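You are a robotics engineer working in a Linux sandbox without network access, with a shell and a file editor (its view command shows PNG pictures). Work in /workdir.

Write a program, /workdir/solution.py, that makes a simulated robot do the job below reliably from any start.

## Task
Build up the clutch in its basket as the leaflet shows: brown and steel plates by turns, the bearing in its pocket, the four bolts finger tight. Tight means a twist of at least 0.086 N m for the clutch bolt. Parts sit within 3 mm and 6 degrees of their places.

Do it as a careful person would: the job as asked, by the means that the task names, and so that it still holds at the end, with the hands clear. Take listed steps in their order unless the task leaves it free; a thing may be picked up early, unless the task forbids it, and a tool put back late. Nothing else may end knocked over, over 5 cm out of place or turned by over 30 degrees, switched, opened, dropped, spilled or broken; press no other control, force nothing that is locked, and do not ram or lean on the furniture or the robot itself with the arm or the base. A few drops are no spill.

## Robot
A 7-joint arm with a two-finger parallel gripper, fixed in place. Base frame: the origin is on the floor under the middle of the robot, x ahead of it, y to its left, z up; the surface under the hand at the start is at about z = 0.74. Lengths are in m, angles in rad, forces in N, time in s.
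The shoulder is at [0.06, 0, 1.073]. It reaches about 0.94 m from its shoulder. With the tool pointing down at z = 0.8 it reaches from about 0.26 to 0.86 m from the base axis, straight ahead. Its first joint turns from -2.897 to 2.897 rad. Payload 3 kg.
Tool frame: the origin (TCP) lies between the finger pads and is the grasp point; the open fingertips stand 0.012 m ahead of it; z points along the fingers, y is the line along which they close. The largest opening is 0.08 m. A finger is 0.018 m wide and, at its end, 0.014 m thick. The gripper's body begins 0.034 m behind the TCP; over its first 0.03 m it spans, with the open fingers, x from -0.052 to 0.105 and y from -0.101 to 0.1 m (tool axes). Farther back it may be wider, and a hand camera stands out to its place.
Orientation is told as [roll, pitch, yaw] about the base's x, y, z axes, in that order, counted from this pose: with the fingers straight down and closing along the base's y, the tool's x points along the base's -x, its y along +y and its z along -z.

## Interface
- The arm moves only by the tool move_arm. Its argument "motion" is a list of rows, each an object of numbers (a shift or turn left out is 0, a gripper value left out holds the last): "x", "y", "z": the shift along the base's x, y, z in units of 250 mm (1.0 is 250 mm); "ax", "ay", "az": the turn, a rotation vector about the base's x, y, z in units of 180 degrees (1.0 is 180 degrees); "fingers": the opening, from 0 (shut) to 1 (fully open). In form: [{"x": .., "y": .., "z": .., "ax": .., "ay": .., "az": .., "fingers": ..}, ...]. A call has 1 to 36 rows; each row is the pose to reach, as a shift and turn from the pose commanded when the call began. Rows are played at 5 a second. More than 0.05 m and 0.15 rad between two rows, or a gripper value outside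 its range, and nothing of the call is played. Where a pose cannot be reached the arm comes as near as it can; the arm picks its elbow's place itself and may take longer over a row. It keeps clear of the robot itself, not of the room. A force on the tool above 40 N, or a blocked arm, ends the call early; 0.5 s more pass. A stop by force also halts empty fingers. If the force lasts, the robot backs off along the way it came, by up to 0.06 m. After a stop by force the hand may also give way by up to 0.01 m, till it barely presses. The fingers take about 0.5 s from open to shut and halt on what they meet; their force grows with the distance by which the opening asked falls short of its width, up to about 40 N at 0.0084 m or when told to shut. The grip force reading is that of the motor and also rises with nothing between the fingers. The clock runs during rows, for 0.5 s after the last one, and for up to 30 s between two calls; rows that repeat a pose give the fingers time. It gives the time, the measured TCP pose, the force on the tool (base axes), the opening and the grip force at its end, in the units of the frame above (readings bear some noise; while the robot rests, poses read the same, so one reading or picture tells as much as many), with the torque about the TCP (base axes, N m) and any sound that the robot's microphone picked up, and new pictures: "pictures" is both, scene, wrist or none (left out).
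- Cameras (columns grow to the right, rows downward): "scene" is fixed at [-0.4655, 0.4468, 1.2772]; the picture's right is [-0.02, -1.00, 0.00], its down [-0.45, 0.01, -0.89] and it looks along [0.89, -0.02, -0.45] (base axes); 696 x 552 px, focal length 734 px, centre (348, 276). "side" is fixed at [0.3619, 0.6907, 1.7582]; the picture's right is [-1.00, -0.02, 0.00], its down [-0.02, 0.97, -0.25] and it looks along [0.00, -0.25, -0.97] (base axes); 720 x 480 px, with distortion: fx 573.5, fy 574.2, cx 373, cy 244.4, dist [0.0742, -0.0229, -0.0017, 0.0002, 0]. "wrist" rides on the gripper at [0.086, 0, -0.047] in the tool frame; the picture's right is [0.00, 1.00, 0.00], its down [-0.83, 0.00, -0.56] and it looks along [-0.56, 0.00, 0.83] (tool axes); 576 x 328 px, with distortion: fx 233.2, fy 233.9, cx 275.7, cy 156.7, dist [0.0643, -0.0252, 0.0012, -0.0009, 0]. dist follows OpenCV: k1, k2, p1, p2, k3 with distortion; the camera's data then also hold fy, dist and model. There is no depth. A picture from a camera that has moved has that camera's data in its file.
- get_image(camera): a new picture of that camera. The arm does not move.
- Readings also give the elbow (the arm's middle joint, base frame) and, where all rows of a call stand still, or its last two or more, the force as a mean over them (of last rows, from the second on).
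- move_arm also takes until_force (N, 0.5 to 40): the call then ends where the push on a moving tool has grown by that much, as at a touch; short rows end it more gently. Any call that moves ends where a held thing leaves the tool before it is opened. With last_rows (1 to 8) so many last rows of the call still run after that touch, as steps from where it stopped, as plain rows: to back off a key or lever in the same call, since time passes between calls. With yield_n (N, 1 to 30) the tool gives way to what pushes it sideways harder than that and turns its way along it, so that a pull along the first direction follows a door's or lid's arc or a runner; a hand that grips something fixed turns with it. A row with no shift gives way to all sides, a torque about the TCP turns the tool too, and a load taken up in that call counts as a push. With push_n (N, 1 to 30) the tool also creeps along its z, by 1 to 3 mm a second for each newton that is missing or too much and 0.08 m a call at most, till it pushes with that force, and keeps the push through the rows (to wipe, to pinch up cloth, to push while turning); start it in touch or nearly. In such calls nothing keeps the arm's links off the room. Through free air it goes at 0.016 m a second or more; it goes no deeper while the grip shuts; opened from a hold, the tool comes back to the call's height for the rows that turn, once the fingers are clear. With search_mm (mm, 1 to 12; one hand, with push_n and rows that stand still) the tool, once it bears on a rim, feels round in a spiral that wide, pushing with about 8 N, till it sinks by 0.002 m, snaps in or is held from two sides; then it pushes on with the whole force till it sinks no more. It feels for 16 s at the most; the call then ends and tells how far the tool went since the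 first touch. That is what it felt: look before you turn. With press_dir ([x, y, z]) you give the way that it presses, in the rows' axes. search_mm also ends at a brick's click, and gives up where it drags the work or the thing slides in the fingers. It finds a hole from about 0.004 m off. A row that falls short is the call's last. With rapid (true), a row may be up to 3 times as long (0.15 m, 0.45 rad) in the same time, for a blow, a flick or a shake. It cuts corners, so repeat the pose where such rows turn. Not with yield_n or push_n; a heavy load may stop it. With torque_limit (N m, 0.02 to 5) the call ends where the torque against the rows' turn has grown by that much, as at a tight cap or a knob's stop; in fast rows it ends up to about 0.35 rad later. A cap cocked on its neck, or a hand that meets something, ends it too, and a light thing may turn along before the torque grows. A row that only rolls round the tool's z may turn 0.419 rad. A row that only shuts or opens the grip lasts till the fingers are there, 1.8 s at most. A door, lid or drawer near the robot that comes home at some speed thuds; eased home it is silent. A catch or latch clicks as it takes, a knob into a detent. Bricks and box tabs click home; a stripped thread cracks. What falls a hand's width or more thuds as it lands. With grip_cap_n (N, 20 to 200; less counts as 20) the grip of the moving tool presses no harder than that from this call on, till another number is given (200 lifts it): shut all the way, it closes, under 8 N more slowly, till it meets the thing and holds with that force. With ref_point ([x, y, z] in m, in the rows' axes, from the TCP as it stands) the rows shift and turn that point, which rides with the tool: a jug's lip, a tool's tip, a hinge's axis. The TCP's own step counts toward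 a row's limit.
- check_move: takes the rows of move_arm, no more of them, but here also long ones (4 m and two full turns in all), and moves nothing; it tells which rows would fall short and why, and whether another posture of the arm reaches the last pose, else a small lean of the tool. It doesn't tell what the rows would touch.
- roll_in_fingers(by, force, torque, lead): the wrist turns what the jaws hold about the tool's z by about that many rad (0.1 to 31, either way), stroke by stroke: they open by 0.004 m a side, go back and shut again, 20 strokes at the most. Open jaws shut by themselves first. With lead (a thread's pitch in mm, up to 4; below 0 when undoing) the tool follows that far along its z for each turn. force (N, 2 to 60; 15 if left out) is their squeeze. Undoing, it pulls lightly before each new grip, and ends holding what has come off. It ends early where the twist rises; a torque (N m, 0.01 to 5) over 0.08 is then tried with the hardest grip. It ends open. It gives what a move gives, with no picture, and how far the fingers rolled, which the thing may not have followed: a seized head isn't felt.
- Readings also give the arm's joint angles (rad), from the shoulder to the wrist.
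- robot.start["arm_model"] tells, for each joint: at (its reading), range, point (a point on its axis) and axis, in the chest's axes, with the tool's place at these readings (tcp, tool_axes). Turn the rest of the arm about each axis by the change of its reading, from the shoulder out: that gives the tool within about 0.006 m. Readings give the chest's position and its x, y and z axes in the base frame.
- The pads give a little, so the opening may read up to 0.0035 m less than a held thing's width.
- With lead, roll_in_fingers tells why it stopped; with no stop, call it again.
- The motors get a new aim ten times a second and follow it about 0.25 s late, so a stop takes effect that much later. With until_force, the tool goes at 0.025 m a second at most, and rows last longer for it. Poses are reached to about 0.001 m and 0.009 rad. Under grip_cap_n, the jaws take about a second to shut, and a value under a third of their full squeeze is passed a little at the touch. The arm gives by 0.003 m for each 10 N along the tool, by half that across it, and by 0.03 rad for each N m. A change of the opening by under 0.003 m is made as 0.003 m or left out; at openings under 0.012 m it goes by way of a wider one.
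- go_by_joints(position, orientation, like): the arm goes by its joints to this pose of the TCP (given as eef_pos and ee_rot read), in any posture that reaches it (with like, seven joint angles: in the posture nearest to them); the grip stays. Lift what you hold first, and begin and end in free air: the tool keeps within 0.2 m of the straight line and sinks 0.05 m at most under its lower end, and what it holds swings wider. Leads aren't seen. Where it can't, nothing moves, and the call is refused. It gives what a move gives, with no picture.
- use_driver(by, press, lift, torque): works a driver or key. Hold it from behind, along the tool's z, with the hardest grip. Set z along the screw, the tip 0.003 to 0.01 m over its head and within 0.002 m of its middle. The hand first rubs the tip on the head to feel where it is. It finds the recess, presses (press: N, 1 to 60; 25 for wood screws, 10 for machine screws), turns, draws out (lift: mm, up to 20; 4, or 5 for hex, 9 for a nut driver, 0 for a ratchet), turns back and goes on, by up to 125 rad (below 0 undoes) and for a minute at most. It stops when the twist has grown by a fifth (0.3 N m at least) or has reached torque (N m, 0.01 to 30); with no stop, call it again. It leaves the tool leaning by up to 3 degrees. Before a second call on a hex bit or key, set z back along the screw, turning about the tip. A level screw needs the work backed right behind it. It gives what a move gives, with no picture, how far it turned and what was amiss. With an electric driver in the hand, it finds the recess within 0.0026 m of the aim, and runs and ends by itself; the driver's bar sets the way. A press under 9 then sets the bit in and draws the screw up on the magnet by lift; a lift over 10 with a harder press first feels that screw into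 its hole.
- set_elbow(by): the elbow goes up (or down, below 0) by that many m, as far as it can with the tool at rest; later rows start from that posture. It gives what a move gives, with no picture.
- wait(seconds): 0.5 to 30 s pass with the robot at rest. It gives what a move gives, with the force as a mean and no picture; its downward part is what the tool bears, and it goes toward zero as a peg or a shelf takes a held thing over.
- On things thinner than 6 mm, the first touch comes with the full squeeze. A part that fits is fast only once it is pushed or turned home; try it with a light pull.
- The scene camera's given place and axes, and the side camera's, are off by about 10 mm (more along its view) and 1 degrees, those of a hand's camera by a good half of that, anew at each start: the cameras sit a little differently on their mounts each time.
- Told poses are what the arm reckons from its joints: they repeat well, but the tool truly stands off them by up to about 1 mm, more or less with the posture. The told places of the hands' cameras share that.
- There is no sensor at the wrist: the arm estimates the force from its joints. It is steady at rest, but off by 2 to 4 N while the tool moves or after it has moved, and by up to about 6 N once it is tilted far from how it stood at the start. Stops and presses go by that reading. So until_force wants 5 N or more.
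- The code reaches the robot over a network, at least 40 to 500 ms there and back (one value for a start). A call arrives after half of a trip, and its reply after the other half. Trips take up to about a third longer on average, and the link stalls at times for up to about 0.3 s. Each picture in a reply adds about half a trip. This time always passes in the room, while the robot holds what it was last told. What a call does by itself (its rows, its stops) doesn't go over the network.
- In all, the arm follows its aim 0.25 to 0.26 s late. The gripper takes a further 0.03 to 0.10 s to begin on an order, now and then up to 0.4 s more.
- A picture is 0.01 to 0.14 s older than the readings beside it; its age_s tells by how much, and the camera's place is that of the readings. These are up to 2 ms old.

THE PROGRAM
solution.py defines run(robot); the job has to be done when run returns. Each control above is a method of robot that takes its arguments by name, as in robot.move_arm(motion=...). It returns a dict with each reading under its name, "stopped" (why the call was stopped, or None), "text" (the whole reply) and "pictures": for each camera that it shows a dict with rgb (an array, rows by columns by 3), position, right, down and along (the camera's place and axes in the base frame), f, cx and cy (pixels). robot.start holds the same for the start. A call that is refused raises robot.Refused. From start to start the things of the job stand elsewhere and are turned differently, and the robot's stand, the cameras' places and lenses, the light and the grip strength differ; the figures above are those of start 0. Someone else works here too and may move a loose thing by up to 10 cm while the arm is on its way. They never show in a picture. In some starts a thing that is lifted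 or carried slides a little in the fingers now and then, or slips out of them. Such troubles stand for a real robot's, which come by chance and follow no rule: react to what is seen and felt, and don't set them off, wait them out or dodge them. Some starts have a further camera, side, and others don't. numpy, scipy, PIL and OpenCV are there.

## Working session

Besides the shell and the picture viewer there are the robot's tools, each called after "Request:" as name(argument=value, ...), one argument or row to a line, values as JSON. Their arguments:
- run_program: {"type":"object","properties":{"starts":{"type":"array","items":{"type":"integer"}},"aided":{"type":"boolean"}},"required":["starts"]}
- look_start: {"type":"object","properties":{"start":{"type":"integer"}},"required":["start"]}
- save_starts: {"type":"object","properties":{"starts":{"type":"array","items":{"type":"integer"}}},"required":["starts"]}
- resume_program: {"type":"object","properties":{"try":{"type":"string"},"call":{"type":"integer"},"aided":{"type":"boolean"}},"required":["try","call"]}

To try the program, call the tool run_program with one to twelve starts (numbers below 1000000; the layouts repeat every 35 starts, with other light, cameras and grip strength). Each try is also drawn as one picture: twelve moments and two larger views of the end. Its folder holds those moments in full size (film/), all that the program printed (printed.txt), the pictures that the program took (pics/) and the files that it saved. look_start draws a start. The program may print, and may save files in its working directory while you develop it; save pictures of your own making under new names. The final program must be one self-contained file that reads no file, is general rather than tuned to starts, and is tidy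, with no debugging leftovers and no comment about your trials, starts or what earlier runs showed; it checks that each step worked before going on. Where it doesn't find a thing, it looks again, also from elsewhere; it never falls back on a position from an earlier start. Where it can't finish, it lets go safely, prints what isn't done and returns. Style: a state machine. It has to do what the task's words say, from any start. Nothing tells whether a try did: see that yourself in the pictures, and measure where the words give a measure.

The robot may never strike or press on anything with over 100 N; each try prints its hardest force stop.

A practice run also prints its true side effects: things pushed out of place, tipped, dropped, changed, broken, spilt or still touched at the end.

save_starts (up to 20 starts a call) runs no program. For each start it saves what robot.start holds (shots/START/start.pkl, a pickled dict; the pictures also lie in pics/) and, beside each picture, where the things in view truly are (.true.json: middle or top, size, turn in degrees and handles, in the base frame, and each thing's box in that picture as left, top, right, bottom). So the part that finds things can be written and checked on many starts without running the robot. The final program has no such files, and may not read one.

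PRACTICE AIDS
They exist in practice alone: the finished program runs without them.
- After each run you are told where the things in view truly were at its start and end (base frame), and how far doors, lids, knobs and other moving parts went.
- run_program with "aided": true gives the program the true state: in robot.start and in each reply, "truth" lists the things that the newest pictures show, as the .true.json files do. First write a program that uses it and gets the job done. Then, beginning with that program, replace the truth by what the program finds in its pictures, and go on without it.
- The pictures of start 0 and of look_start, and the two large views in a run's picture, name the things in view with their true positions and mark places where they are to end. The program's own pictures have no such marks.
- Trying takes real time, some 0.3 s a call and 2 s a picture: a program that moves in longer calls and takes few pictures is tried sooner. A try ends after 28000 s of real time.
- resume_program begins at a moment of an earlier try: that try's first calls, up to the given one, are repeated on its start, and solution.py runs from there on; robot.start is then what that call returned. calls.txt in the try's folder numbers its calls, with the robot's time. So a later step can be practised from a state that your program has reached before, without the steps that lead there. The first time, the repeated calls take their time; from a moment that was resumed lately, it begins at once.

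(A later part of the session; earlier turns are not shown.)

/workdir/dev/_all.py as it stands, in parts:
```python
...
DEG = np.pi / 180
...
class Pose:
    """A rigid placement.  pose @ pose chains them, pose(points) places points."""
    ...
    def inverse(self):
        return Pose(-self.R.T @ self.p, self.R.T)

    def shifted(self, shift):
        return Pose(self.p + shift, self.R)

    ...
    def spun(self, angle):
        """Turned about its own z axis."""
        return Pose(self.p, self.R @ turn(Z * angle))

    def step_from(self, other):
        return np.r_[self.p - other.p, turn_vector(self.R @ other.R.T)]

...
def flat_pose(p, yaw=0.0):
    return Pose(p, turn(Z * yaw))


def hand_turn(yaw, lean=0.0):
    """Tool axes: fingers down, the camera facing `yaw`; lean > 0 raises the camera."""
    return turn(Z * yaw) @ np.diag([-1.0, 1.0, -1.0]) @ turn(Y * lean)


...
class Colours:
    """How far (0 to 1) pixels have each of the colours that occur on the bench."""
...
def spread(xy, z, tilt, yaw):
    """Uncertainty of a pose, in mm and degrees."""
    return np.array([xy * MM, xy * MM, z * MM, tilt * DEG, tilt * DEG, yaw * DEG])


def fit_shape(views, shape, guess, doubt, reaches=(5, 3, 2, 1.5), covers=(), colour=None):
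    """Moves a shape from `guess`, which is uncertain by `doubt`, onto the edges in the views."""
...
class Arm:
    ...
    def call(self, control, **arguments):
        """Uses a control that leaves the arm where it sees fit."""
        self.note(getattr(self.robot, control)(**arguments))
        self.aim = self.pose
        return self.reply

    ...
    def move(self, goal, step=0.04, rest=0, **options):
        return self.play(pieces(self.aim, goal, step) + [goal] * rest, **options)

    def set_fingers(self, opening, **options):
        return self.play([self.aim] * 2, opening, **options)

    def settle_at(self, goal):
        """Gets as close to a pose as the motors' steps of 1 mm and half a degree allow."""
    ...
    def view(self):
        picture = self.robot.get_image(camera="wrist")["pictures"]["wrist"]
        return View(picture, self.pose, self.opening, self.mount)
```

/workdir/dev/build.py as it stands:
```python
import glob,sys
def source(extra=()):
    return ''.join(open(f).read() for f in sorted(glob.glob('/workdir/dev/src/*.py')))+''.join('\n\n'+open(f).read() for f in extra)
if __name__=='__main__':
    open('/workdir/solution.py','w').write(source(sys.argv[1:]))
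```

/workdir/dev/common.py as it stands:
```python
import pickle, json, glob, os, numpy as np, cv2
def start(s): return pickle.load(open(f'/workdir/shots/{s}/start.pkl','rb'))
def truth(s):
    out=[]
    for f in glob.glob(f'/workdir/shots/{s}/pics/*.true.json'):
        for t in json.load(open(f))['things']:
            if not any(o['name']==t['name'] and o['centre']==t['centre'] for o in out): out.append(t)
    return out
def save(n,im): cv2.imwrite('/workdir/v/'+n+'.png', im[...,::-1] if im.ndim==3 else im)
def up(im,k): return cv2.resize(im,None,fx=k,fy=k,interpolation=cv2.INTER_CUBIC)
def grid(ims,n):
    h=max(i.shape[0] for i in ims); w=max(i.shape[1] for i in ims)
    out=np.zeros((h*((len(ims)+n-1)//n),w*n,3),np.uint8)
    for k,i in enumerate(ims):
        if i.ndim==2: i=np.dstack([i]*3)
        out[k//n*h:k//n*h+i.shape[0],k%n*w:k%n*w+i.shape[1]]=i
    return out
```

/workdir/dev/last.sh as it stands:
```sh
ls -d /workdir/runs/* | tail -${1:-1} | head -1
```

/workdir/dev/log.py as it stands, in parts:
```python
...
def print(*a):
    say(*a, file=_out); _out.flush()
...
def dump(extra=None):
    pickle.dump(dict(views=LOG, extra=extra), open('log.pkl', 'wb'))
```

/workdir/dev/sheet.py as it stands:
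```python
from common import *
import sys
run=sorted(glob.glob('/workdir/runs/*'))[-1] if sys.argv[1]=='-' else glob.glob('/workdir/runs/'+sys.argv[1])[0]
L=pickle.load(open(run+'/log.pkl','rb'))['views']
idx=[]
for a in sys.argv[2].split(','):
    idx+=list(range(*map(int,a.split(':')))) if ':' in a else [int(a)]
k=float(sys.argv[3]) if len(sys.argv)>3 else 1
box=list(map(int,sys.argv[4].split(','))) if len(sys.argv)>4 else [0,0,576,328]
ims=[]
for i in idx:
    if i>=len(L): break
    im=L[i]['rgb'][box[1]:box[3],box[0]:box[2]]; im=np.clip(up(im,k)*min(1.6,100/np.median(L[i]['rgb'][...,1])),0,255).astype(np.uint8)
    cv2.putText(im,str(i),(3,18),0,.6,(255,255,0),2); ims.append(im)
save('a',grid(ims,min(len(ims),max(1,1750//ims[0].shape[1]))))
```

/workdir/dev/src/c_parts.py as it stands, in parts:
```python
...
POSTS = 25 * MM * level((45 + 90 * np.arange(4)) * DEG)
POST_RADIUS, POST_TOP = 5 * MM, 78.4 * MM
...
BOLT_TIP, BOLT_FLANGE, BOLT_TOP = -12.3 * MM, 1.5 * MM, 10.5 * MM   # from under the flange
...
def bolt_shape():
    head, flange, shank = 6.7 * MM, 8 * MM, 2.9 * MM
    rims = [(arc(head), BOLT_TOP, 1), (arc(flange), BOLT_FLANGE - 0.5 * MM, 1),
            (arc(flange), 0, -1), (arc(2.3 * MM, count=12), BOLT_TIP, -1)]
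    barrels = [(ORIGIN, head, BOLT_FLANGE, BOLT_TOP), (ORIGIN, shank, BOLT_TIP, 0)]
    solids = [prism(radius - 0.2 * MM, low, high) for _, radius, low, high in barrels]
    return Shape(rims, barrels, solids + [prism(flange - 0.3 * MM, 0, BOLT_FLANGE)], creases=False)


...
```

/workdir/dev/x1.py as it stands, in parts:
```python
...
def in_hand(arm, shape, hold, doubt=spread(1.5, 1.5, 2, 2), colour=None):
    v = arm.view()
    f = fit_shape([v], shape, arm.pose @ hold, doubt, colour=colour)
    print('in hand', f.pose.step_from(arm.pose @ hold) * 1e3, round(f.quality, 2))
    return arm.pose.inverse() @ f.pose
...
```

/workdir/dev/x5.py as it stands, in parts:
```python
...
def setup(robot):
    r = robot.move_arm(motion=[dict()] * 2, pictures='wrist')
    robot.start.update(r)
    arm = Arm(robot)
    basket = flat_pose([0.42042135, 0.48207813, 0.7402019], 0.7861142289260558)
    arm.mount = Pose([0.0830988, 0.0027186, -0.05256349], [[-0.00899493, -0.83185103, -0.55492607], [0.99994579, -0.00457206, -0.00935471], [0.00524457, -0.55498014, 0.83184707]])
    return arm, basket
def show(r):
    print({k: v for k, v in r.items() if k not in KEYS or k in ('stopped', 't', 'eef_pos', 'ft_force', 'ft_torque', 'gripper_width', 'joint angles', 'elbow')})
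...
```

View /workdir/v/a.png

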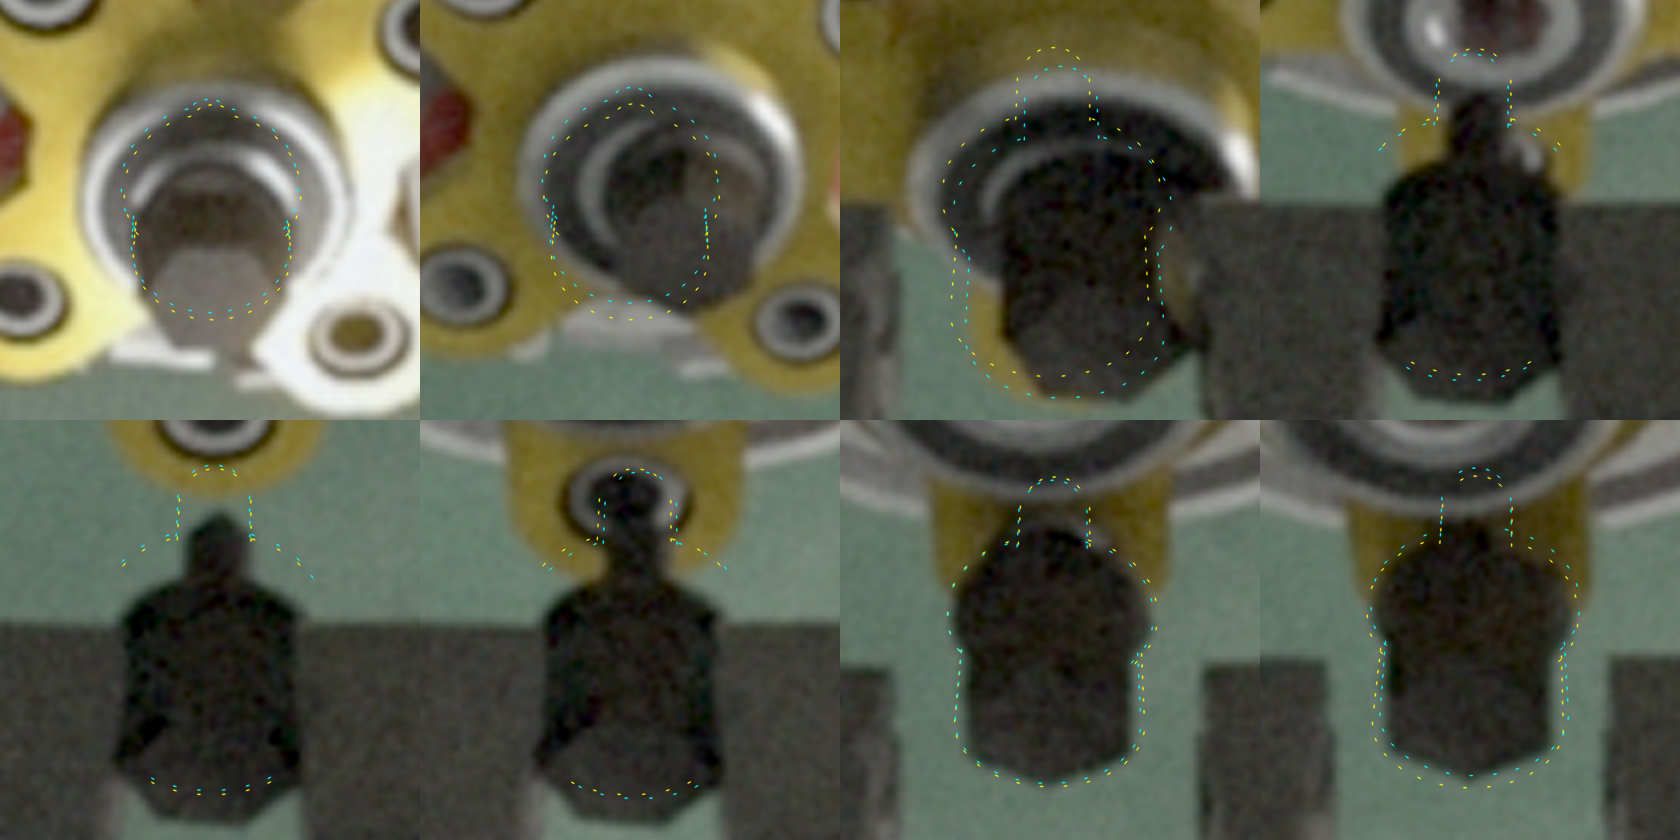

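```bash
cd /workdir/dev; sed -i 's/head, flange, shank = 6.7 \* MM, 8 \* MM, 2.9 \* MM/head, flange, shank = 6.6 * MM, 7.5 * MM, 2.9 * MM/' src/c_parts.py; cat > x6.py <<'EOF'
def bolt_height(arm, basket, k):
    v = arm.view(); sh = bolt_shape()
    f = max((fit_shape([v], sh, basket @ flat_pose(POSTS[k] + Z * z), spread(.2, 1, .3, .1), (3, 2, 1.5)) for z in np.arange(0.078, 0.093, 0.001)), key=lambda f: f.quality)
    print('bolt height', (basket.inverse() @ f.pose).p * 1e3, f.quality, 'tips at', (arm.pose.p[2] - 0.012 - basket.p[2]) * 1e3)
def run(robot):
    arm, basket = setup(robot)
    sh = bolt_shape()
    try:
        for a in (135, 45):
            g = Pose(basket(Z * (0.085 + 0.0105 - 0.0035 + 0.012)), hand_turn(basket.yaw + a * DEG))
            arm.move(g.shifted(Z * 0.008), rest=2); arm.set_fingers(0.024)
            arm.settle_at(g.shifted(Z * 0.008))
            arm.move(arm.aim.shifted(-Z * 0.008), 0.004, rest=2, until_force=8)
            arm.set_fingers(0)
            if a == 135:
                arm.set_fingers(0.024); arm.view()
        hold = Pose([0, 0, arm.pose.p[2] - basket.p[2] - 0.085], hand_turn(0))
        arm.move(arm.aim.shifted(Z * 0.02), 0.01, rest=3)
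        goal = arm.aim.shifted(basket(POSTS[0] + Z * (POST_TOP + 0.012)) - (arm.aim @ hold)(Z * BOLT_TIP))
        arm.move(goal, rest=3)
        hold = in_hand(arm, sh, hold, spread(1.5, 0.2, 1, 0.1), colour=Colours.black)
        goal = arm.aim.shifted(basket(POSTS[0] + Z * (POST_TOP + 0.004)) - (arm.aim @ hold)(Z * BOLT_TIP))
        arm.move(goal, rest=3); arm.settle_at(goal)
        print('off by', arm.pose.step_from(goal) * 1e3)
        arm.move(arm.aim.shifted(-Z * 0.013), 0.002, rest=2, until_force=7)
        print('tip at', basket.inverse()((arm.pose @ hold)(Z * BOLT_TIP)) * 1e3)
        arm.view()
        arm.set_fingers(0.021)
        bolt_height(arm, basket, 0)
        arm.move(Pose(basket(POSTS[0] + Z * (0.092 + 0.012)), arm.aim.R), rest=3)
        bolt_height(arm, basket, 0)
        arm.move(Pose(basket(POSTS[0] + Z * (0.0905 + 0.012)), arm.aim.R), rest=3)
        for k in range(6):
            r = arm.call('roll_in_fingers', by=9.4, lead=1.0, force=15, torque=0.12); show(r)
            bolt_height(arm, basket, 0)
            if r['stopped'] or r['fingers rolled'] < 9: print(r['text']); break
    finally:
        dump((basket.p, basket.yaw, arm.mount.p, arm.mount.R))
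EOF
python3 build.py log.py x1.py x3.py x5.py x6.py
```

```text
(no output)
```

Request:
resume_program(
  try="011_start0",
  call=309,
)

```text
start 0: the program ran to its end; ended at 720 s after 36 calls; force stops 0; side effects: none; picture: runs/013_start0/film.png
truly, at the start (base frame, m): friction plate middle [0.325, 0.377, 0.752], turned -45.0 degrees; steel plate middle [0.464, 0.203, 0.751], turned -41.0 degrees; friction plate middle [0.161, 0.535, 0.752], turned -45.0 degrees; steel plate middle [0.553, 0.299, 0.751], turned -46.0 degrees; friction plate middle [0.255, 0.629, 0.752], turned -45.0 degrees; steel plate middle [0.67, 0.412, 0.748], turned -46.0 degrees; friction plate middle [0.349, 0.723, 0.752], turned -45.0 degrees; pressure plate middle [0.473, 0.595, 0.749], turned -126.0 degrees; clutch spring middle [0.325, 0.541, 0.752], turned -136.0 degrees; clutch spring middle [0.421, 0.668, 0.752], turned -20.0 degrees; clutch spring middle [0.338, 0.598, 0.752], turned 101.0 degrees; clutch spring middle [0.269, 0.527, 0.752], turned 157.0 degrees; lifter plate middle [0.225, 0.413, 0.749], turned -45.0 degrees; release bearing middle [0.409, 0.32, 0.745], turned -154.0 degrees; clutch bolt middle [0.436, 0.364, 0.748], turned -98.0 degrees; clutch bolt middle [0.455, 0.4, 0.748], turned 32.0 degrees
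truly, at the end (base frame, m): friction plate middle [0.421, 0.481, 0.767], turned -45.0 degrees; friction plate middle [0.42, 0.482, 0.772], turned -46.0 degrees; friction plate middle [0.421, 0.482, 0.777], turned -45.0 degrees; friction plate middle [0.42, 0.482, 0.783], turned -45.0 degrees; pressure plate middle [0.42, 0.481, 0.794], turned -135.0 degrees; clutch spring middle [0.42, 0.506, 0.801], turned 166.0 degrees; clutch spring middle [0.396, 0.481, 0.801], turned 72.0 degrees; clutch spring middle [0.42, 0.457, 0.801], turned 67.0 degrees; clutch spring middle [0.445, 0.481, 0.801], turned 172.0 degrees; lifter plate middle [0.42, 0.481, 0.816], turned 136.0 degrees; release bearing middle [0.421, 0.481, 0.82], turned 28.0 degrees; clutch bolt middle [0.436, 0.364, 0.748], turned -98.0 degrees; clutch bolt middle [0.455, 0.4, 0.748], turned 32.0 degrees; clutch bolt middle [0.421, 0.507, 0.818], turned 140.0 degrees; clutch bolt middle [0.577, 0.431, 0.748], turned -157.0 degrees; leaflet middle [0.607, 0.713, 0.873], turned -44.0 degrees
```

```bash
cd /workdir/dev; R=$(sh last.sh); cat $R/log.txt | sed "s/'joint angles.*'elbow'//" | cut -c1-400 | grep -v view; python3 sheet.py - 0:14 1.8 180,110,400,290
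```

```text
   [t 525.0 n7 p [419.8 482.2 852.1] err [-0.6  0.1 -0.1 -2.  -0.   0.9] F [2.6, 0.8, 1.6] w 24.2 g 0  ]
   [t 526.0 n2 p [419.8 482.2 852.1] err [-0.6  0.1 -0.1 -2.  -0.  -0.1] F [2.6, 0.9, 1.6] w 24.2 g 0  ]
   [t 527.5 n4 p [420.8 482.3 852.2] err [-0.6  0.2 -0.  -2.  -0.  -0.1] F [2.6, 0.8, 1.4] w 24.2 g 0  ]
   [t 528.9 n4 p [420.7 481.9 844.1] err [-0.7 -0.2 -0.1 -2.  -0.  -0.1] F [2.7, 1.4, 0.9] w 24.2 g 0  ]
   [t 530.1 n2 p [420.7 481.9 844.1] err [-0.7 -0.2 -0.1 -2.  -0.  -0.1] F [2.7, 1.3, 0.8] w 10.9 g 40  ]
   [t 531.4 n2 p [420.7 481.9 844.1] err [-0.7 -0.2 -0.1 -2.  -0.  -0.1] F [2.7, 1.3, 0.9] w 23.9 g 0  ]
   [t 535.2 n15 p [420.2 482.6 852.3] err [-0.2  0.5  0.1  0.   7.  -2.5] F [2.2, 0.4, -1.1] w 23.9 g 0  ]
   [t 536.2 n2 p [420.3 482.5 852.3] err [-0.1  0.4  0.1  0.   7.  -2.5] F [2.2, 0.4, -1.0] w 23.9 g 0  ]
   [t 537.6 n4 p [420.2 482.6 852.4] err [-0.2  0.5  0.2  0.   6.7 -2.5] F [2.1, 0.7, -1.0] w 23.9 g 0  ]
   [t 539.1 n4 p [420.3 482.3 843.9] err [-0.1  0.2 -0.3  0.   6.7 -2.5] F [2.7, 0.4, 0.2] w 23.9 g 0  ]
   [t 540.3 n2 p [420.3 482.3 844. ] err [-0.1  0.2 -0.2  0.   6.7 -2.5] F [2.8, 0.4, 0.3] w 12.2 g 40  ]
   [t 541.9 n5 p [420.  482.2 864.3] err [-0.4  0.1  0.1  0.   6.7 -2.5] F [1.6, 0.9, -2.1] w 12.2 g 40  ]
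   [t 543.3 n4 p [419.5 507.2 861.7] err [-0.6  0.1  0.   0.   6.7 -2.5] F [0.5, 0.2, -0.7] w 12.2 g 40  ]
in hand [ 0.25 -0.36 -0.02 -1.33 -3.04 -0.  ] 0.31
   [t 545.0 n4 p [419.6 507.1 853.7] err [-0.2 -0.4 -0.   0.   6.7 -2.5] F [1.0, 1.8, 0.1] w 12.2 g 40  ]
   [t 546.4 n4 p [419.4 508.1 853.9] err [-0.4  0.6  0.2  0.   7.5 -2.5] F [0.9, 1.6, -0.4] w 12.2 g 40  ]
   [t 547.8 n4 p [419.7 507.  853.6] err [-0.1  0.5 -0.1  0.   7.5 -2.5] F [0.6, 1.9, -0.3] w 12.2 g 40  ]
off by [-0.14 -0.45 -0.12  0.01 -1.27 -2.51]
   [t 549.8 n9 p [420.4 507.1 844.3] err [ 0.6  0.6  3.6  0.   7.5 -2.5] F [1.4, 1.0, 0.3] w 12.0 g 40 stopped in row 7: the force on the tool changed by as much as was asked; the commanded pose now lies on the row's line, as far along as the tool got {'stopped in row 7': "the force on the tool changed by as much as was asked; the commanded pose now lies on the row's line, as far along as the tool
tip at [17.85 17.01 72.98]
   [t 551.2 n2 p [419.5 507.2 844. ] err [-0.9  0.1 -0.3  0.   0.   0. ] F [0.6, 0.5, 0.1] w 20.8 g 0  ]
bolt height [17.67 17.68 84.44] 0.6285834416494713 tips at 91.79809999999999
   [t 553.0 n4 p [419.5 507.2 843.9] err [-0.9  0.1 -0.3  0.   0.   0. ] F [0.5, 0.5, 0.2] w 20.8 g 0  ]
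bolt height [17.67 17.68 84.36] 0.6264858965571783 tips at 91.69810000000001
   [t 554.7 n4 p [419.5 507.1 842.8] err [-0.9  0.   0.1  0.   0.   0. ] F [0.7, 0.8, 0.4] w 20.8 g 0  ]
{'stopped': None, 't': 592.6, 'eef_pos': [0.4201, 0.5067, 0.8415], 'ft_force': [1.5, 0.6, -2.1], 'mean force': [1.37, 0.58, -2.04], 'ft_torque': [-0.13, 0.16, -0.03], 'gripper_width': 0.0211, : [0.2072, 0.181, 1.3019], 'fingers rolled': 9.407, 'strokes': 5}
bolt height [17.73 17.71 83.1 ] 0.46624581296279827 tips at 89.29810000000005
{'stopped': None, 't': 629.9, 'eef_pos': [0.4201, 0.5076, 0.8402], 'ft_force': [2.4, 0.8, -0.6], 'mean force': [2.38, 0.77, -0.7], 'ft_torque': [-0.18, 0.37, 0.0], 'gripper_width': 0.019, : [0.207, 0.1821, 1.3], 'fingers rolled': 9.407, 'strokes': 5}
bolt height [17.67 17.75 81.79] 0.5209827855618179 tips at 87.99809999999997
{'stopped': None, 't': 667.4, 'eef_pos': [0.4203, 0.5072, 0.8388], 'ft_force': [1.3, 1.2, -1.2], 'mean force': [1.32, 1.07, -1.27], 'ft_torque': [-0.1, -0.02, -0.07], 'gripper_width': 0.019, : [0.207, 0.183, 1.3], 'fingers rolled': 9.407, 'strokes': 5}
bolt height [17.59 17.73 80.15] 0.5069494597634292 tips at 86.59810000000002
{'stopped': None, 't': 705.6, 'eef_pos': [0.42, 0.507, 0.8371], 'ft_force': [1.2, 1.2, -1.0], 'mean force': [1.17, 1.14, -0.96], 'ft_torque': [-0.17, 0.17, -0.08], 'gripper_width': 0.0192, : [0.208, 0.183, 1.2989], 'fingers rolled': 9.407, 'strokes': 5}
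bolt height [17.69 17.68 78.64] 0.5064480677296774 tips at 84.89809999999997
{'stopped': 'the twist at the wrist rose to the torque asked for', 't': 720.2, 'eef_pos': [0.4202, 0.5068, 0.8368], 'ft_force': [3.6, 1.8, -0.7], 'mean force': [3.62, 1.74, -0.65], 'ft_torque': [-0.08, 0.35, 0.05], 'gripper_width': 0.019, : [0.2179, 0.1758, 1.298], 'fingers rolled': 0.663, 'strokes': 2}
bolt height [17.61 17.72 78.54] 0.5058333356869331 tips at 84.59810000000002
t: 720.2
eef_pos: [0.4202, 0.5068, 0.8368]
ee_rot: [-0.024, 0.03, 1.89]
ft_force: [3.6, 1.8, -0.7]
mean force: [3.62, 1.74, -0.65]
ft_torque: [-0.08, 0.35, 0.05]
gripper_width: 0.019
grasp_force: 0.0
joint angles: [0.775, 0.56, 0.19, 1.937, -0.227, 0.661, -0.775]
elbow: [0.2179, 0.1758, 1.298]
chest position: [0.0, -0.0, 1.0731]
chest axes: [[1.0, 0.0, 0.0], [0.0, 1.0, 0.0], [0.0, 0.0, 1.0]]
fingers rolled: 0.663
strokes: 2
stopped: the twist at the wrist rose to the torque asked for
```

View /workdir/v/a.png

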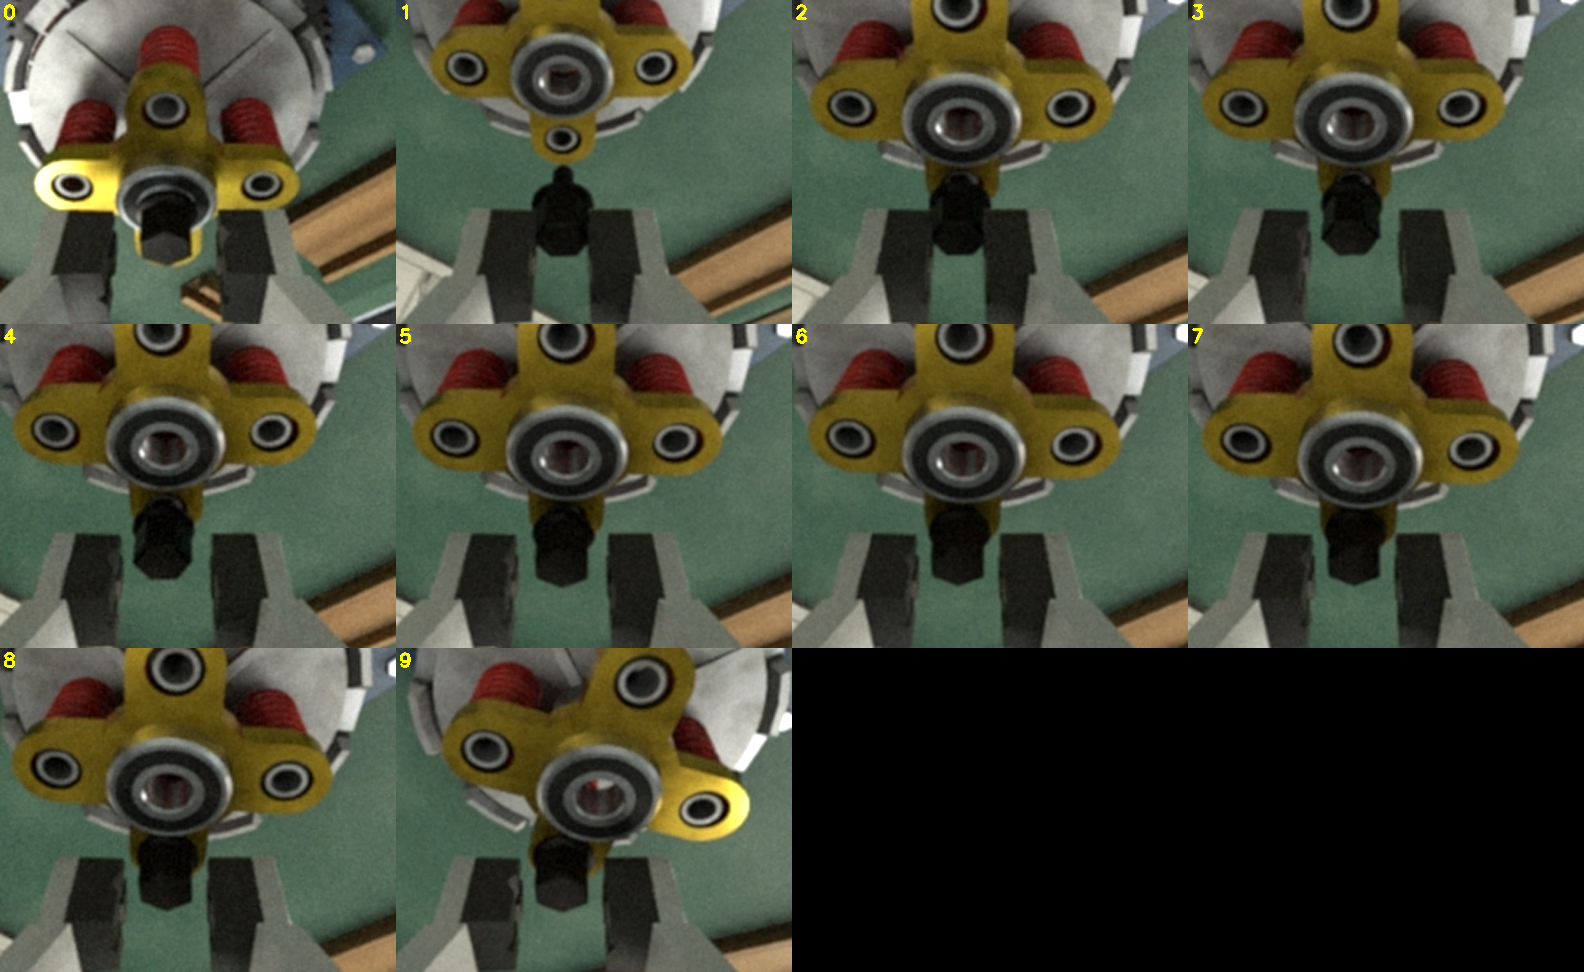

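```bash
cd /workdir/dev; R=$(sh last.sh); tail -6 $R/calls.txt; cat > x7.py <<'EOF'
def yaws(robot):
    r = robot.move_arm(motion=[{}], pictures='both')
    print('   truth', [(t['centre'], t['yaw']) for t in r['truth'] if 'bolt' in t['name'] and t['centre'][2] > 0.8])
def profile(arm, step, n):
    arm.set_fingers(0); arm.move(arm.aim, rest=2)
    t0 = arm.reply['ft_torque'][2]; p0 = arm.pose; out = []
    for k in range(n):
        arm.move(arm.aim.spun(step), rest=2)
        out.append((round(arm.pose.step_from(p0)[5] / DEG, 1), round(arm.reply['ft_torque'][2] - t0, 2), round(arm.opening * 1e3, 1)))
    print('profile', [tuple(map(float, o)) for o in out])
    arm.set_fingers(0.02)
def run(robot):
    arm, basket = setup(robot)
    try:
        home = Pose(basket(POSTS[0] + Z * (0.0858 + 0.012)), hand_turn(basket.yaw + 45 * DEG))
        yaws(robot)
        for torque in (0.12, 0.12, 0.2, 0.2):
            arm.move(home, rest=3); arm.settle_at(home)
            r = arm.call('roll_in_fingers', by=3.0, force=20, torque=torque); show(r)
            yaws(robot)
        profile(arm, 1.5 * DEG, 10); yaws(robot)
        profile(arm, -1.5 * DEG, 16); yaws(robot)
    finally:
        dump((basket.p, basket.yaw, arm.mount.p, arm.mount.R))
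EOF
python3 build.py log.py x1.py x3.py x5.py x6.py x7.py
```

```text
340 667.4 s roll_in_fingers
341 667.5 s get_image
342 705.6 s roll_in_fingers
343 705.8 s get_image
344 720.2 s roll_in_fingers
345 720.3 s get_image
```

Request:
resume_program(
  try="013_start0",
  call=343,
  aided=true,
)

```text
start 0: the program ran to its end; ended at 839 s after 48 calls; force stops 0; side effects: none; picture: runs/014_start0/film.png
truly, at the start (base frame, m): friction plate middle [0.325, 0.377, 0.752], turned -45.0 degrees; steel plate middle [0.464, 0.203, 0.751], turned -41.0 degrees; friction plate middle [0.161, 0.535, 0.752], turned -45.0 degrees; steel plate middle [0.553, 0.299, 0.751], turned -46.0 degrees; friction plate middle [0.255, 0.629, 0.752], turned -45.0 degrees; steel plate middle [0.67, 0.412, 0.748], turned -46.0 degrees; friction plate middle [0.349, 0.723, 0.752], turned -45.0 degrees; pressure plate middle [0.473, 0.595, 0.749], turned -126.0 degrees; clutch spring middle [0.325, 0.541, 0.752], turned -136.0 degrees; clutch spring middle [0.421, 0.668, 0.752], turned -20.0 degrees; clutch spring middle [0.338, 0.598, 0.752], turned 101.0 degrees; clutch spring middle [0.269, 0.527, 0.752], turned 157.0 degrees; lifter plate middle [0.225, 0.413, 0.749], turned -45.0 degrees; release bearing middle [0.409, 0.32, 0.745], turned -154.0 degrees; clutch bolt middle [0.436, 0.364, 0.748], turned -98.0 degrees; clutch bolt middle [0.455, 0.4, 0.748], turned 32.0 degrees
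truly, at the end (base frame, m): friction plate middle [0.421, 0.481, 0.767], turned -45.0 degrees; friction plate middle [0.421, 0.482, 0.772], turned -46.0 degrees; friction plate middle [0.421, 0.481, 0.777], turned -45.0 degrees; friction plate middle [0.42, 0.482, 0.783], turned -45.0 degrees; pressure plate middle [0.421, 0.481, 0.794], turned -135.0 degrees; clutch spring middle [0.421, 0.506, 0.801], turned 166.0 degrees; clutch spring middle [0.397, 0.481, 0.801], turned 71.0 degrees; clutch spring middle [0.421, 0.457, 0.801], turned 67.0 degrees; lifter plate middle [0.422, 0.482, 0.816], turned 135.0 degrees; release bearing middle [0.422, 0.482, 0.82], turned 27.0 degrees; clutch bolt middle [0.436, 0.364, 0.748], turned -98.0 degrees; clutch bolt middle [0.455, 0.4, 0.748], turned 32.0 degrees; clutch bolt middle [0.421, 0.507, 0.818], turned 135.0 degrees; clutch bolt middle [0.577, 0.431, 0.748], turned -157.0 degrees; leaflet middle [0.607, 0.713, 0.873], turned -44.0 degrees; green lens middle [0.234, 0.781, 0.748], turned -45.0 degrees
```

```bash
cd /workdir/dev; R=$(sh last.sh); cat $R/log.txt | sed "s/'joint angles.*'elbow'//" | cut -c1-500 | grep -v "^   \["
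```

```text
   truth [([0.421, 0.507, 0.819], -175.0)]
{'stopped': 'the twist at the wrist rose to the torque asked for', 't': 724.8, 'eef_pos': [0.4205, 0.5068, 0.8383], 'ft_force': [2.0, 1.2, -0.9], 'mean force': [2.01, 1.11, -0.89], 'ft_torque': [-0.22, 0.2, 0.0], 'gripper_width': 0.019, : [0.212, 0.179, 1.3001], 'fingers rolled': 0.838, 'strokes': 2}
   truth [([0.421, 0.507, 0.818], 129.0)]
{'stopped': 'the twist at the wrist rose to the torque asked for', 't': 743.3, 'eef_pos': [0.4208, 0.5072, 0.8383], 'ft_force': [2.0, 0.7, -1.0], 'mean force': [2.02, 0.63, -0.97], 'ft_torque': [-0.17, 0.2, -0.11], 'gripper_width': 0.02, : [0.196, 0.192, 1.3001], 'fingers rolled': 1.466, 'strokes': 2}
   truth [([0.421, 0.507, 0.818], 121.0)]
{'stopped': 'the twist at the wrist rose to the torque asked for', 't': 774.0, 'eef_pos': [0.4209, 0.5067, 0.8381], 'ft_force': [2.1, -1.0, -0.6], 'mean force': [2.07, -1.0, -0.62], 'ft_torque': [0.12, 0.2, 0.02], 'gripper_width': 0.0187, : [0.172, 0.208, 1.2978], 'fingers rolled': 2.094, 'strokes': 5}
   truth [([0.421, 0.507, 0.818], 105.0)]
{'stopped': None, 't': 797.0, 'eef_pos': [0.4204, 0.5061, 0.8381], 'ft_force': [1.7, -0.2, -0.5], 'mean force': [1.67, 0.07, -0.6], 'ft_torque': [-0.01, 0.38, 0.01], 'gripper_width': 0.0203, : [0.191, 0.1951, 1.3001], 'fingers rolled': 3.002, 'strokes': 3}
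   truth [([0.421, 0.507, 0.818], 102.0)]
profile [(-1.4, 0.01, 12.0), (-3.2, -0.08, 12.0), (-4.6, -0.05, 11.7), (-6.0, -0.1, 11.7), (-7.4, -0.07, 11.7), (-9.2, -0.04, 11.7), (-10.8, 0.07, 11.4), (-12.2, -0.1, 11.2), (-13.6, -0.03, 11.2), (-15.2, -0.03, 10.9)]
   truth [([0.421, 0.507, 0.818], 104.0)]
profile [(1.3, 0.07, 10.9), (3.2, -0.01, 10.9), (4.6, 0.02, 10.9), (6.1, 0.07, 10.9), (7.5, 0.13, 10.9), (9.0, 0.11, 10.9), (10.7, 0.12, 10.9), (12.1, 0.06, 10.9), (13.6, 0.05, 10.9), (15.0, 0.0, 10.9), (16.7, 0.01, 10.9), (18.1, -0.01, 10.9), (19.5, 0.13, 10.9), (21.0, 0.09, 10.9), (22.4, 0.11, 10.9), (24.1, 0.12, 10.9)]
   truth [([0.421, 0.507, 0.818], 135.0)]
```

```bash
cd /workdir/dev; R=$(sh last.sh); tail -1 $R/calls.txt; cat > x7.py <<'EOF'
def yaws(robot):
    r = robot.move_arm(motion=[{}], pictures='wrist')
    return [t['yaw'] for t in r['truth'] if 'bolt' in t['name'] and t['centre'][2] > 0.8]
def torque(robot):
    v = [robot.move_arm(motion=[{}])['ft_torque'][2] for _ in range(6)]
    return np.round([np.mean(v), np.std(v)], 3) * 1e3
def profile(robot, arm, step, n):
    print('free', torque(robot))
    arm.set_fingers(0); arm.move(arm.aim, rest=2)
    for k in range(n):
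        print('>', round(arm.pose.yaw / DEG, 1), torque(robot), round(arm.opening * 1e3, 1), yaws(robot), arm.reply['ft_force'], arm.reply.get('sound'))
        arm.move(arm.aim.spun(step), rest=2)
    arm.set_fingers(0.02)
    print('free', torque(robot), yaws(robot))
def run(robot):
    arm, basket = setup(robot)
    try:
        home = Pose(basket(POSTS[0] + Z * (0.0858 + 0.012)), hand_turn(basket.yaw + (45 + 22) * DEG))
        arm.move(home, rest=3); arm.settle_at(home)
        profile(robot, arm, 4 * DEG, 18)
    finally:
        dump((basket.p, basket.yaw, arm.mount.p, arm.mount.R))
EOF
python3 build.py log.py x1.py x3.py x5.py x6.py x7.py
```

```text
391 839.0 s move_arm
```

Request:
resume_program(
  try="013_start0",
  call=343,
  aided=true,
)

```text
start 0: the program ran to its end; ended at 852 s after 163 calls; force stops 0; side effects: cl bearing is still touched; picture: runs/015_start0/film.png
truly, at the start (base frame, m): friction plate middle [0.325, 0.377, 0.752], turned -45.0 degrees; steel plate middle [0.464, 0.203, 0.751], turned -41.0 degrees; friction plate middle [0.161, 0.535, 0.752], turned -45.0 degrees; steel plate middle [0.553, 0.299, 0.751], turned -46.0 degrees; friction plate middle [0.255, 0.629, 0.752], turned -45.0 degrees; steel plate middle [0.67, 0.412, 0.748], turned -46.0 degrees; friction plate middle [0.349, 0.723, 0.752], turned -45.0 degrees; pressure plate middle [0.473, 0.595, 0.749], turned -126.0 degrees; clutch spring middle [0.325, 0.541, 0.752], turned -136.0 degrees; clutch spring middle [0.421, 0.668, 0.752], turned -20.0 degrees; clutch spring middle [0.338, 0.598, 0.752], turned 101.0 degrees; clutch spring middle [0.269, 0.527, 0.752], turned 157.0 degrees; lifter plate middle [0.225, 0.413,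 0.749], turned -45.0 degrees; release bearing middle [0.409, 0.32, 0.745], turned -154.0 degrees; clutch bolt middle [0.436, 0.364, 0.748], turned -98.0 degrees; clutch bolt middle [0.455, 0.4, 0.748], turned 32.0 degrees
truly, at the end (base frame, m): friction plate middle [0.421, 0.481, 0.767], turned -45.0 degrees; friction plate middle [0.421, 0.481, 0.772], turned -45.0 degrees; friction plate middle [0.421, 0.481, 0.777], turned -45.0 degrees; friction plate middle [0.42, 0.482, 0.783], turned -45.0 degrees; pressure plate middle [0.42, 0.481, 0.794], turned -135.0 degrees; clutch spring middle [0.42, 0.506, 0.801], turned 166.0 degrees; clutch spring middle [0.396, 0.481, 0.801], turned 72.0 degrees; clutch spring middle [0.42, 0.457, 0.801], turned 67.0 degrees; lifter plate middle [0.42, 0.481, 0.816], turned 135.0 degrees; release bearing middle [0.42, 0.481, 0.82], turned 28.0 degrees; clutch bolt middle [0.436, 0.364, 0.748], turned -98.0 degrees; clutch bolt middle [0.455, 0.4, 0.748], turned 32.0 degrees; clutch bolt middle [0.421, 0.507, 0.818], turned 131.0 degrees; clutch bolt middle [0.577, 0.431, 0.748], turned -157.0 degrees; leaflet middle [0.607, 0.713, 0.873], turned -44.0 degrees; green lens middle [0.234, 0.781, 0.748], turned -45.0 degrees
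```

```bash
cd /workdir/dev; R=$(sh last.sh); cat $R/log.txt | sed "s/'joint angles.*'elbow'//" | cut -c1-500 | grep -v "^   \["
```

```text
free [-75.  11.]
> -68.0 [-117.   14.] 12.0 [-175.0] [3.7, 0.4, -1.6] None
> -72.1 [-20.  18.] 11.2 [-165.0] [3.6, 0.5, -0.8] None
> -76.0 [72. 20.] 10.7 [-167.0] [2.2, 1.1, -0.7] None
> -79.9 [100.  13.] 10.7 [-171.0] [2.2, 1.5, -1.1] None
> -83.8 [-22.  17.] 10.7 [-174.0] [2.3, 1.0, -0.5] None
> -88.0 [-30.  22.] 10.7 [-178.0] [1.9, 1.5, -0.6] None
> -91.8 [-10.  10.] 10.7 [178.0] [2.0, 1.7, -0.7] None
> -95.9 [75. 10.] 10.7 [174.0] [2.5, 1.3, -1.0] None
> -99.7 [-85.  11.] 10.7 [170.0] [1.8, 0.8, -0.7] None
> -103.9 [-38.   7.] 10.7 [166.0] [2.5, 0.3, -1.0] None
> -108.0 [-15.  13.] 10.7 [162.0] [2.5, 0.4, -0.7] None
> -111.8 [32. 11.] 10.7 [158.0] [3.4, 0.7, -0.5] None
> -115.9 [30. 10.] 10.7 [154.0] [3.1, 1.1, -0.4] None
> -119.8 [20.  8.] 10.7 [150.0] [2.8, 1.2, -0.4] None
> -123.7 [47.  7.] 10.7 [146.0] [2.9, 1.3, -0.5] None
> -127.9 [112.   9.] 10.9 [143.0] [3.0, 1.9, -0.9] None
> -131.7 [-53.   9.] 10.9 [139.0] [2.5, 1.2, -1.0] None
> -135.6 [117.  11.] 10.9 [135.0] [2.4, 0.3, -0.1] None
free [78. 13.] [131.0]
```

```bash
cd /workdir/dev; cat > x7.py <<'EOF'
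def yaws(robot):
    r = robot.move_arm(motion=[{}], pictures='wrist')
    return [t['yaw'] for t in r['truth'] if 'bolt' in t['name'] and t['centre'][2] > 0.8]
def profile(robot, arm, n):
    arm.set_fingers(0); arm.move(arm.aim, rest=2)
    for k in range(n):
        v = []
        for j in range(8):
            arm.move(arm.aim.spun(1 * DEG), rest=1); v.append(arm.reply['ft_torque'][2])
        print('>', round(arm.pose.yaw / DEG, 1), np.round([np.mean(v), np.std(v)], 3) * 1e3, round(arm.opening * 1e3, 1), yaws(robot), arm.reply['ft_force'], arm.reply.get('sound'))
    arm.set_fingers(0.02)
    print('free', yaws(robot))
def run(robot):
    arm, basket = setup(robot)
    try:
        home = Pose(basket(POSTS[0] + Z * (0.0862 + 0.012)), hand_turn(basket.yaw + (45 + 30) * DEG))
        arm.move(home, rest=3); arm.settle_at(home)
        profile(robot, arm, 18)
    finally:
        dump((basket.p, basket.yaw, arm.mount.p, arm.mount.R))
EOF
python3 build.py log.py x1.py x3.py x5.py x6.py x7.py
```

```text
(no output)
```

Request:
resume_program(
  try="013_start0",
  call=343,
  aided=true,
)

```text
start 0: the program ran to its end; ended at 881 s after 169 calls; force stops 0; side effects: none; picture: runs/016_start0/film.png
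truly, at the start (base frame, m): friction plate middle [0.325, 0.377, 0.752], turned -45.0 degrees; steel plate middle [0.464, 0.203, 0.751], turned -41.0 degrees; friction plate middle [0.161, 0.535, 0.752], turned -45.0 degrees; steel plate middle [0.553, 0.299, 0.751], turned -46.0 degrees; friction plate middle [0.255, 0.629, 0.752], turned -45.0 degrees; steel plate middle [0.67, 0.412, 0.748], turned -46.0 degrees; friction plate middle [0.349, 0.723, 0.752], turned -45.0 degrees; pressure plate middle [0.473, 0.595, 0.749], turned -126.0 degrees; clutch spring middle [0.325, 0.541, 0.752], turned -136.0 degrees; clutch spring middle [0.421, 0.668, 0.752], turned -20.0 degrees; clutch spring middle [0.338, 0.598, 0.752], turned 101.0 degrees; clutch spring middle [0.269, 0.527, 0.752], turned 157.0 degrees; lifter plate middle [0.225, 0.413, 0.749], turned -45.0 degrees; release bearing middle [0.409, 0.32, 0.745], turned -154.0 degrees; clutch bolt middle [0.436, 0.364, 0.748], turned -98.0 degrees; clutch bolt middle [0.455, 0.4, 0.748], turned 32.0 degrees
truly, at the end (base frame, m): friction plate middle [0.421, 0.481, 0.767], turned -45.0 degrees; friction plate middle [0.421, 0.481, 0.772], turned -45.0 degrees; friction plate middle [0.421, 0.481, 0.777], turned -45.0 degrees; friction plate middle [0.42, 0.482, 0.782], turned -45.0 degrees; pressure plate middle [0.42, 0.481, 0.794], turned -135.0 degrees; clutch spring middle [0.42, 0.506, 0.801], turned 166.0 degrees; clutch spring middle [0.396, 0.481, 0.801], turned 71.0 degrees; clutch spring middle [0.42, 0.457, 0.801], turned 67.0 degrees; lifter plate middle [0.42, 0.482, 0.816], turned 135.0 degrees; release bearing middle [0.42, 0.482, 0.82], turned 27.0 degrees; clutch bolt middle [0.436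, 0.364, 0.748], turned -98.0 degrees; clutch bolt middle [0.455, 0.4, 0.748], turned 32.0 degrees; clutch bolt middle [0.421, 0.507, 0.818], turned 70.0 degrees; clutch bolt middle [0.577, 0.431, 0.748], turned -157.0 degrees; leaflet middle [0.607, 0.713, 0.873], turned -44.0 degrees; green lens middle [0.234, 0.781, 0.748], turned -45.0 degrees
```

```bash
cd /workdir/dev; R=$(sh last.sh); cat $R/log.txt | cut -c1-200 | grep -v "^   \["
```

```text
> -68.2 [ 9. 43.] 11.7 [-179.0] [1.2, 0.7, 0.4] None
> -76.1 [-69.  56.] 11.2 [-179.0] [1.0, 1.7, -0.4] None
> -83.9 [-75.  73.] 10.7 [-174.0] [1.3, 1.7, -1.5] None
> -91.9 [-5. 84.] 10.7 [178.0] [1.4, 1.1, -1.3] None
> -99.8 [31. 45.] 10.7 [170.0] [1.2, 0.7, -1.6] None
> -107.8 [-25.  38.] 10.7 [162.0] [1.0, 0.3, -2.1] None
> -115.8 [-13.  55.] 10.7 [155.0] [2.1, 1.3, -1.8] None
> -123.7 [31. 51.] 10.7 [147.0] [1.7, 0.8, -1.7] None
> -131.7 [55. 48.] 10.7 [139.0] [1.5, -0.4, -2.4] None
> -139.7 [98. 79.] 10.7 [131.0] [2.2, 0.4, -2.0] None
> -147.8 [90. 77.] 10.9 [123.0] [-1.1, 0.1, -1.5] None
> -155.7 [85. 57.] 10.9 [116.0] [-1.7, -1.1, -1.8] None
> -163.9 [18. 48.] 10.9 [108.0] [-1.7, -0.8, -2.2] None
> -171.6 [151.  61.] 10.9 [100.0] [-2.0, -1.1, -2.4] None
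> -179.6 [130.  75.] 10.9 [93.0] [-1.5, -0.7, -1.6] None
> 172.3 [61. 40.] 10.9 [85.0] [-1.5, -1.2, -1.8] None
> 164.3 [131.  55.] 10.9 [77.0] [-2.1, -0.9, -1.5] None
> 156.2 [75. 71.] 10.9 [70.0] [-2.4, -0.4, -0.6] None
free [70.0]
```

```bash
cd /workdir/dev; tail -1 $(sh last.sh)/calls.txt; cat > x7.py <<'EOF'
def yaws(robot):
    r = robot.move_arm(motion=[{}], pictures='wrist')
    return [(t['yaw'], t['foot_top_z']) for t in r['truth'] if ('bolt' in t['name'] or 'lifter' in t['name']) and t['centre'][2] > 0.8]
def profile(robot, arm, n):
    arm.set_fingers(0); arm.move(arm.aim, rest=2)
    for k in range(n):
        v = []
        for j in range(10):
            arm.move(arm.aim.spun(3 * DEG), rest=1); v.append(arm.reply['ft_torque'][2])
            if arm.reply.get('sound') or 'crack' in arm.reply['text']: print(arm.reply['text'])
        print('>', round(arm.pose.yaw / DEG, 1), np.round([np.mean(v), np.std(v)], 3) * 1e3, round(arm.opening * 1e3, 1), yaws(robot), arm.reply['ft_force'])
    arm.set_fingers(0.02)
def run(robot):
    arm, basket = setup(robot)
    try:
        for k in range(3):
            home = Pose(basket(POSTS[0] + Z * (0.0862 + 0.012)), hand_turn(basket.yaw + (45 + 66) * DEG))
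            arm.move(home, rest=3); arm.settle_at(home)
            profile(robot, arm, 6)
            bolt_height(arm, basket, 0)
    finally:
        dump((basket.p, basket.yaw, arm.mount.p, arm.mount.R))
EOF
python3 build.py log.py x1.py x3.py x5.py x6.py x7.py
```

```text
512 880.6 s move_arm
```

Request:
resume_program(
  try="016_start0",
  call=512,
  aided=true,
)

```text
start 0: the program ran to its end; ended at 1106 s after 220 calls; force stops 0; side effects: none; picture: runs/017_start0/film.png
truly, at the start (base frame, m): friction plate middle [0.325, 0.377, 0.752], turned -45.0 degrees; steel plate middle [0.464, 0.203, 0.751], turned -41.0 degrees; friction plate middle [0.161, 0.535, 0.752], turned -45.0 degrees; steel plate middle [0.553, 0.299, 0.751], turned -46.0 degrees; friction plate middle [0.255, 0.629, 0.752], turned -45.0 degrees; steel plate middle [0.67, 0.412, 0.748], turned -46.0 degrees; friction plate middle [0.349, 0.723, 0.752], turned -45.0 degrees; pressure plate middle [0.473, 0.595, 0.749], turned -126.0 degrees; clutch spring middle [0.325, 0.541, 0.752], turned -136.0 degrees; clutch spring middle [0.421, 0.668, 0.752], turned -20.0 degrees; clutch spring middle [0.338, 0.598, 0.752], turned 101.0 degrees; clutch spring middle [0.269, 0.527, 0.752], turned 157.0 degrees; lifter plate middle [0.225, 0.413, 0.749], turned -45.0 degrees; release bearing middle [0.409, 0.32, 0.745], turned -154.0 degrees; clutch bolt middle [0.436, 0.364, 0.748], turned -98.0 degrees; clutch bolt middle [0.455, 0.4, 0.748], turned 32.0 degrees
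truly, at the end (base frame, m): friction plate middle [0.421, 0.481, 0.767], turned -45.0 degrees; friction plate middle [0.421, 0.481, 0.772], turned -45.0 degrees; friction plate middle [0.421, 0.481, 0.777], turned -45.0 degrees; friction plate middle [0.42, 0.482, 0.782], turned -45.0 degrees; pressure plate middle [0.42, 0.481, 0.793], turned -135.0 degrees; clutch spring middle [0.42, 0.506, 0.801], turned 166.0 degrees; clutch spring middle [0.396, 0.481, 0.801], turned 72.0 degrees; clutch spring middle [0.421, 0.457, 0.801], turned 67.0 degrees; lifter plate middle [0.42, 0.482, 0.816], turned 135.0 degrees; release bearing middle [0.42, 0.482, 0.82], turned 27.0 degrees; clutch bolt middle [0.436, 0.364, 0.748], turned -98.0 degrees; clutch bolt middle [0.455, 0.4, 0.748], turned 32.0 degrees; clutch bolt middle [0.421, 0.507, 0.818], turned 30.0 degrees; clutch bolt middle [0.577, 0.431, 0.748], turned -157.0 degrees; leaflet middle [0.607, 0.713, 0.873], turned -44.0 degrees; green lens middle [0.234, 0.781, 0.748], turned -45.0 degrees
```

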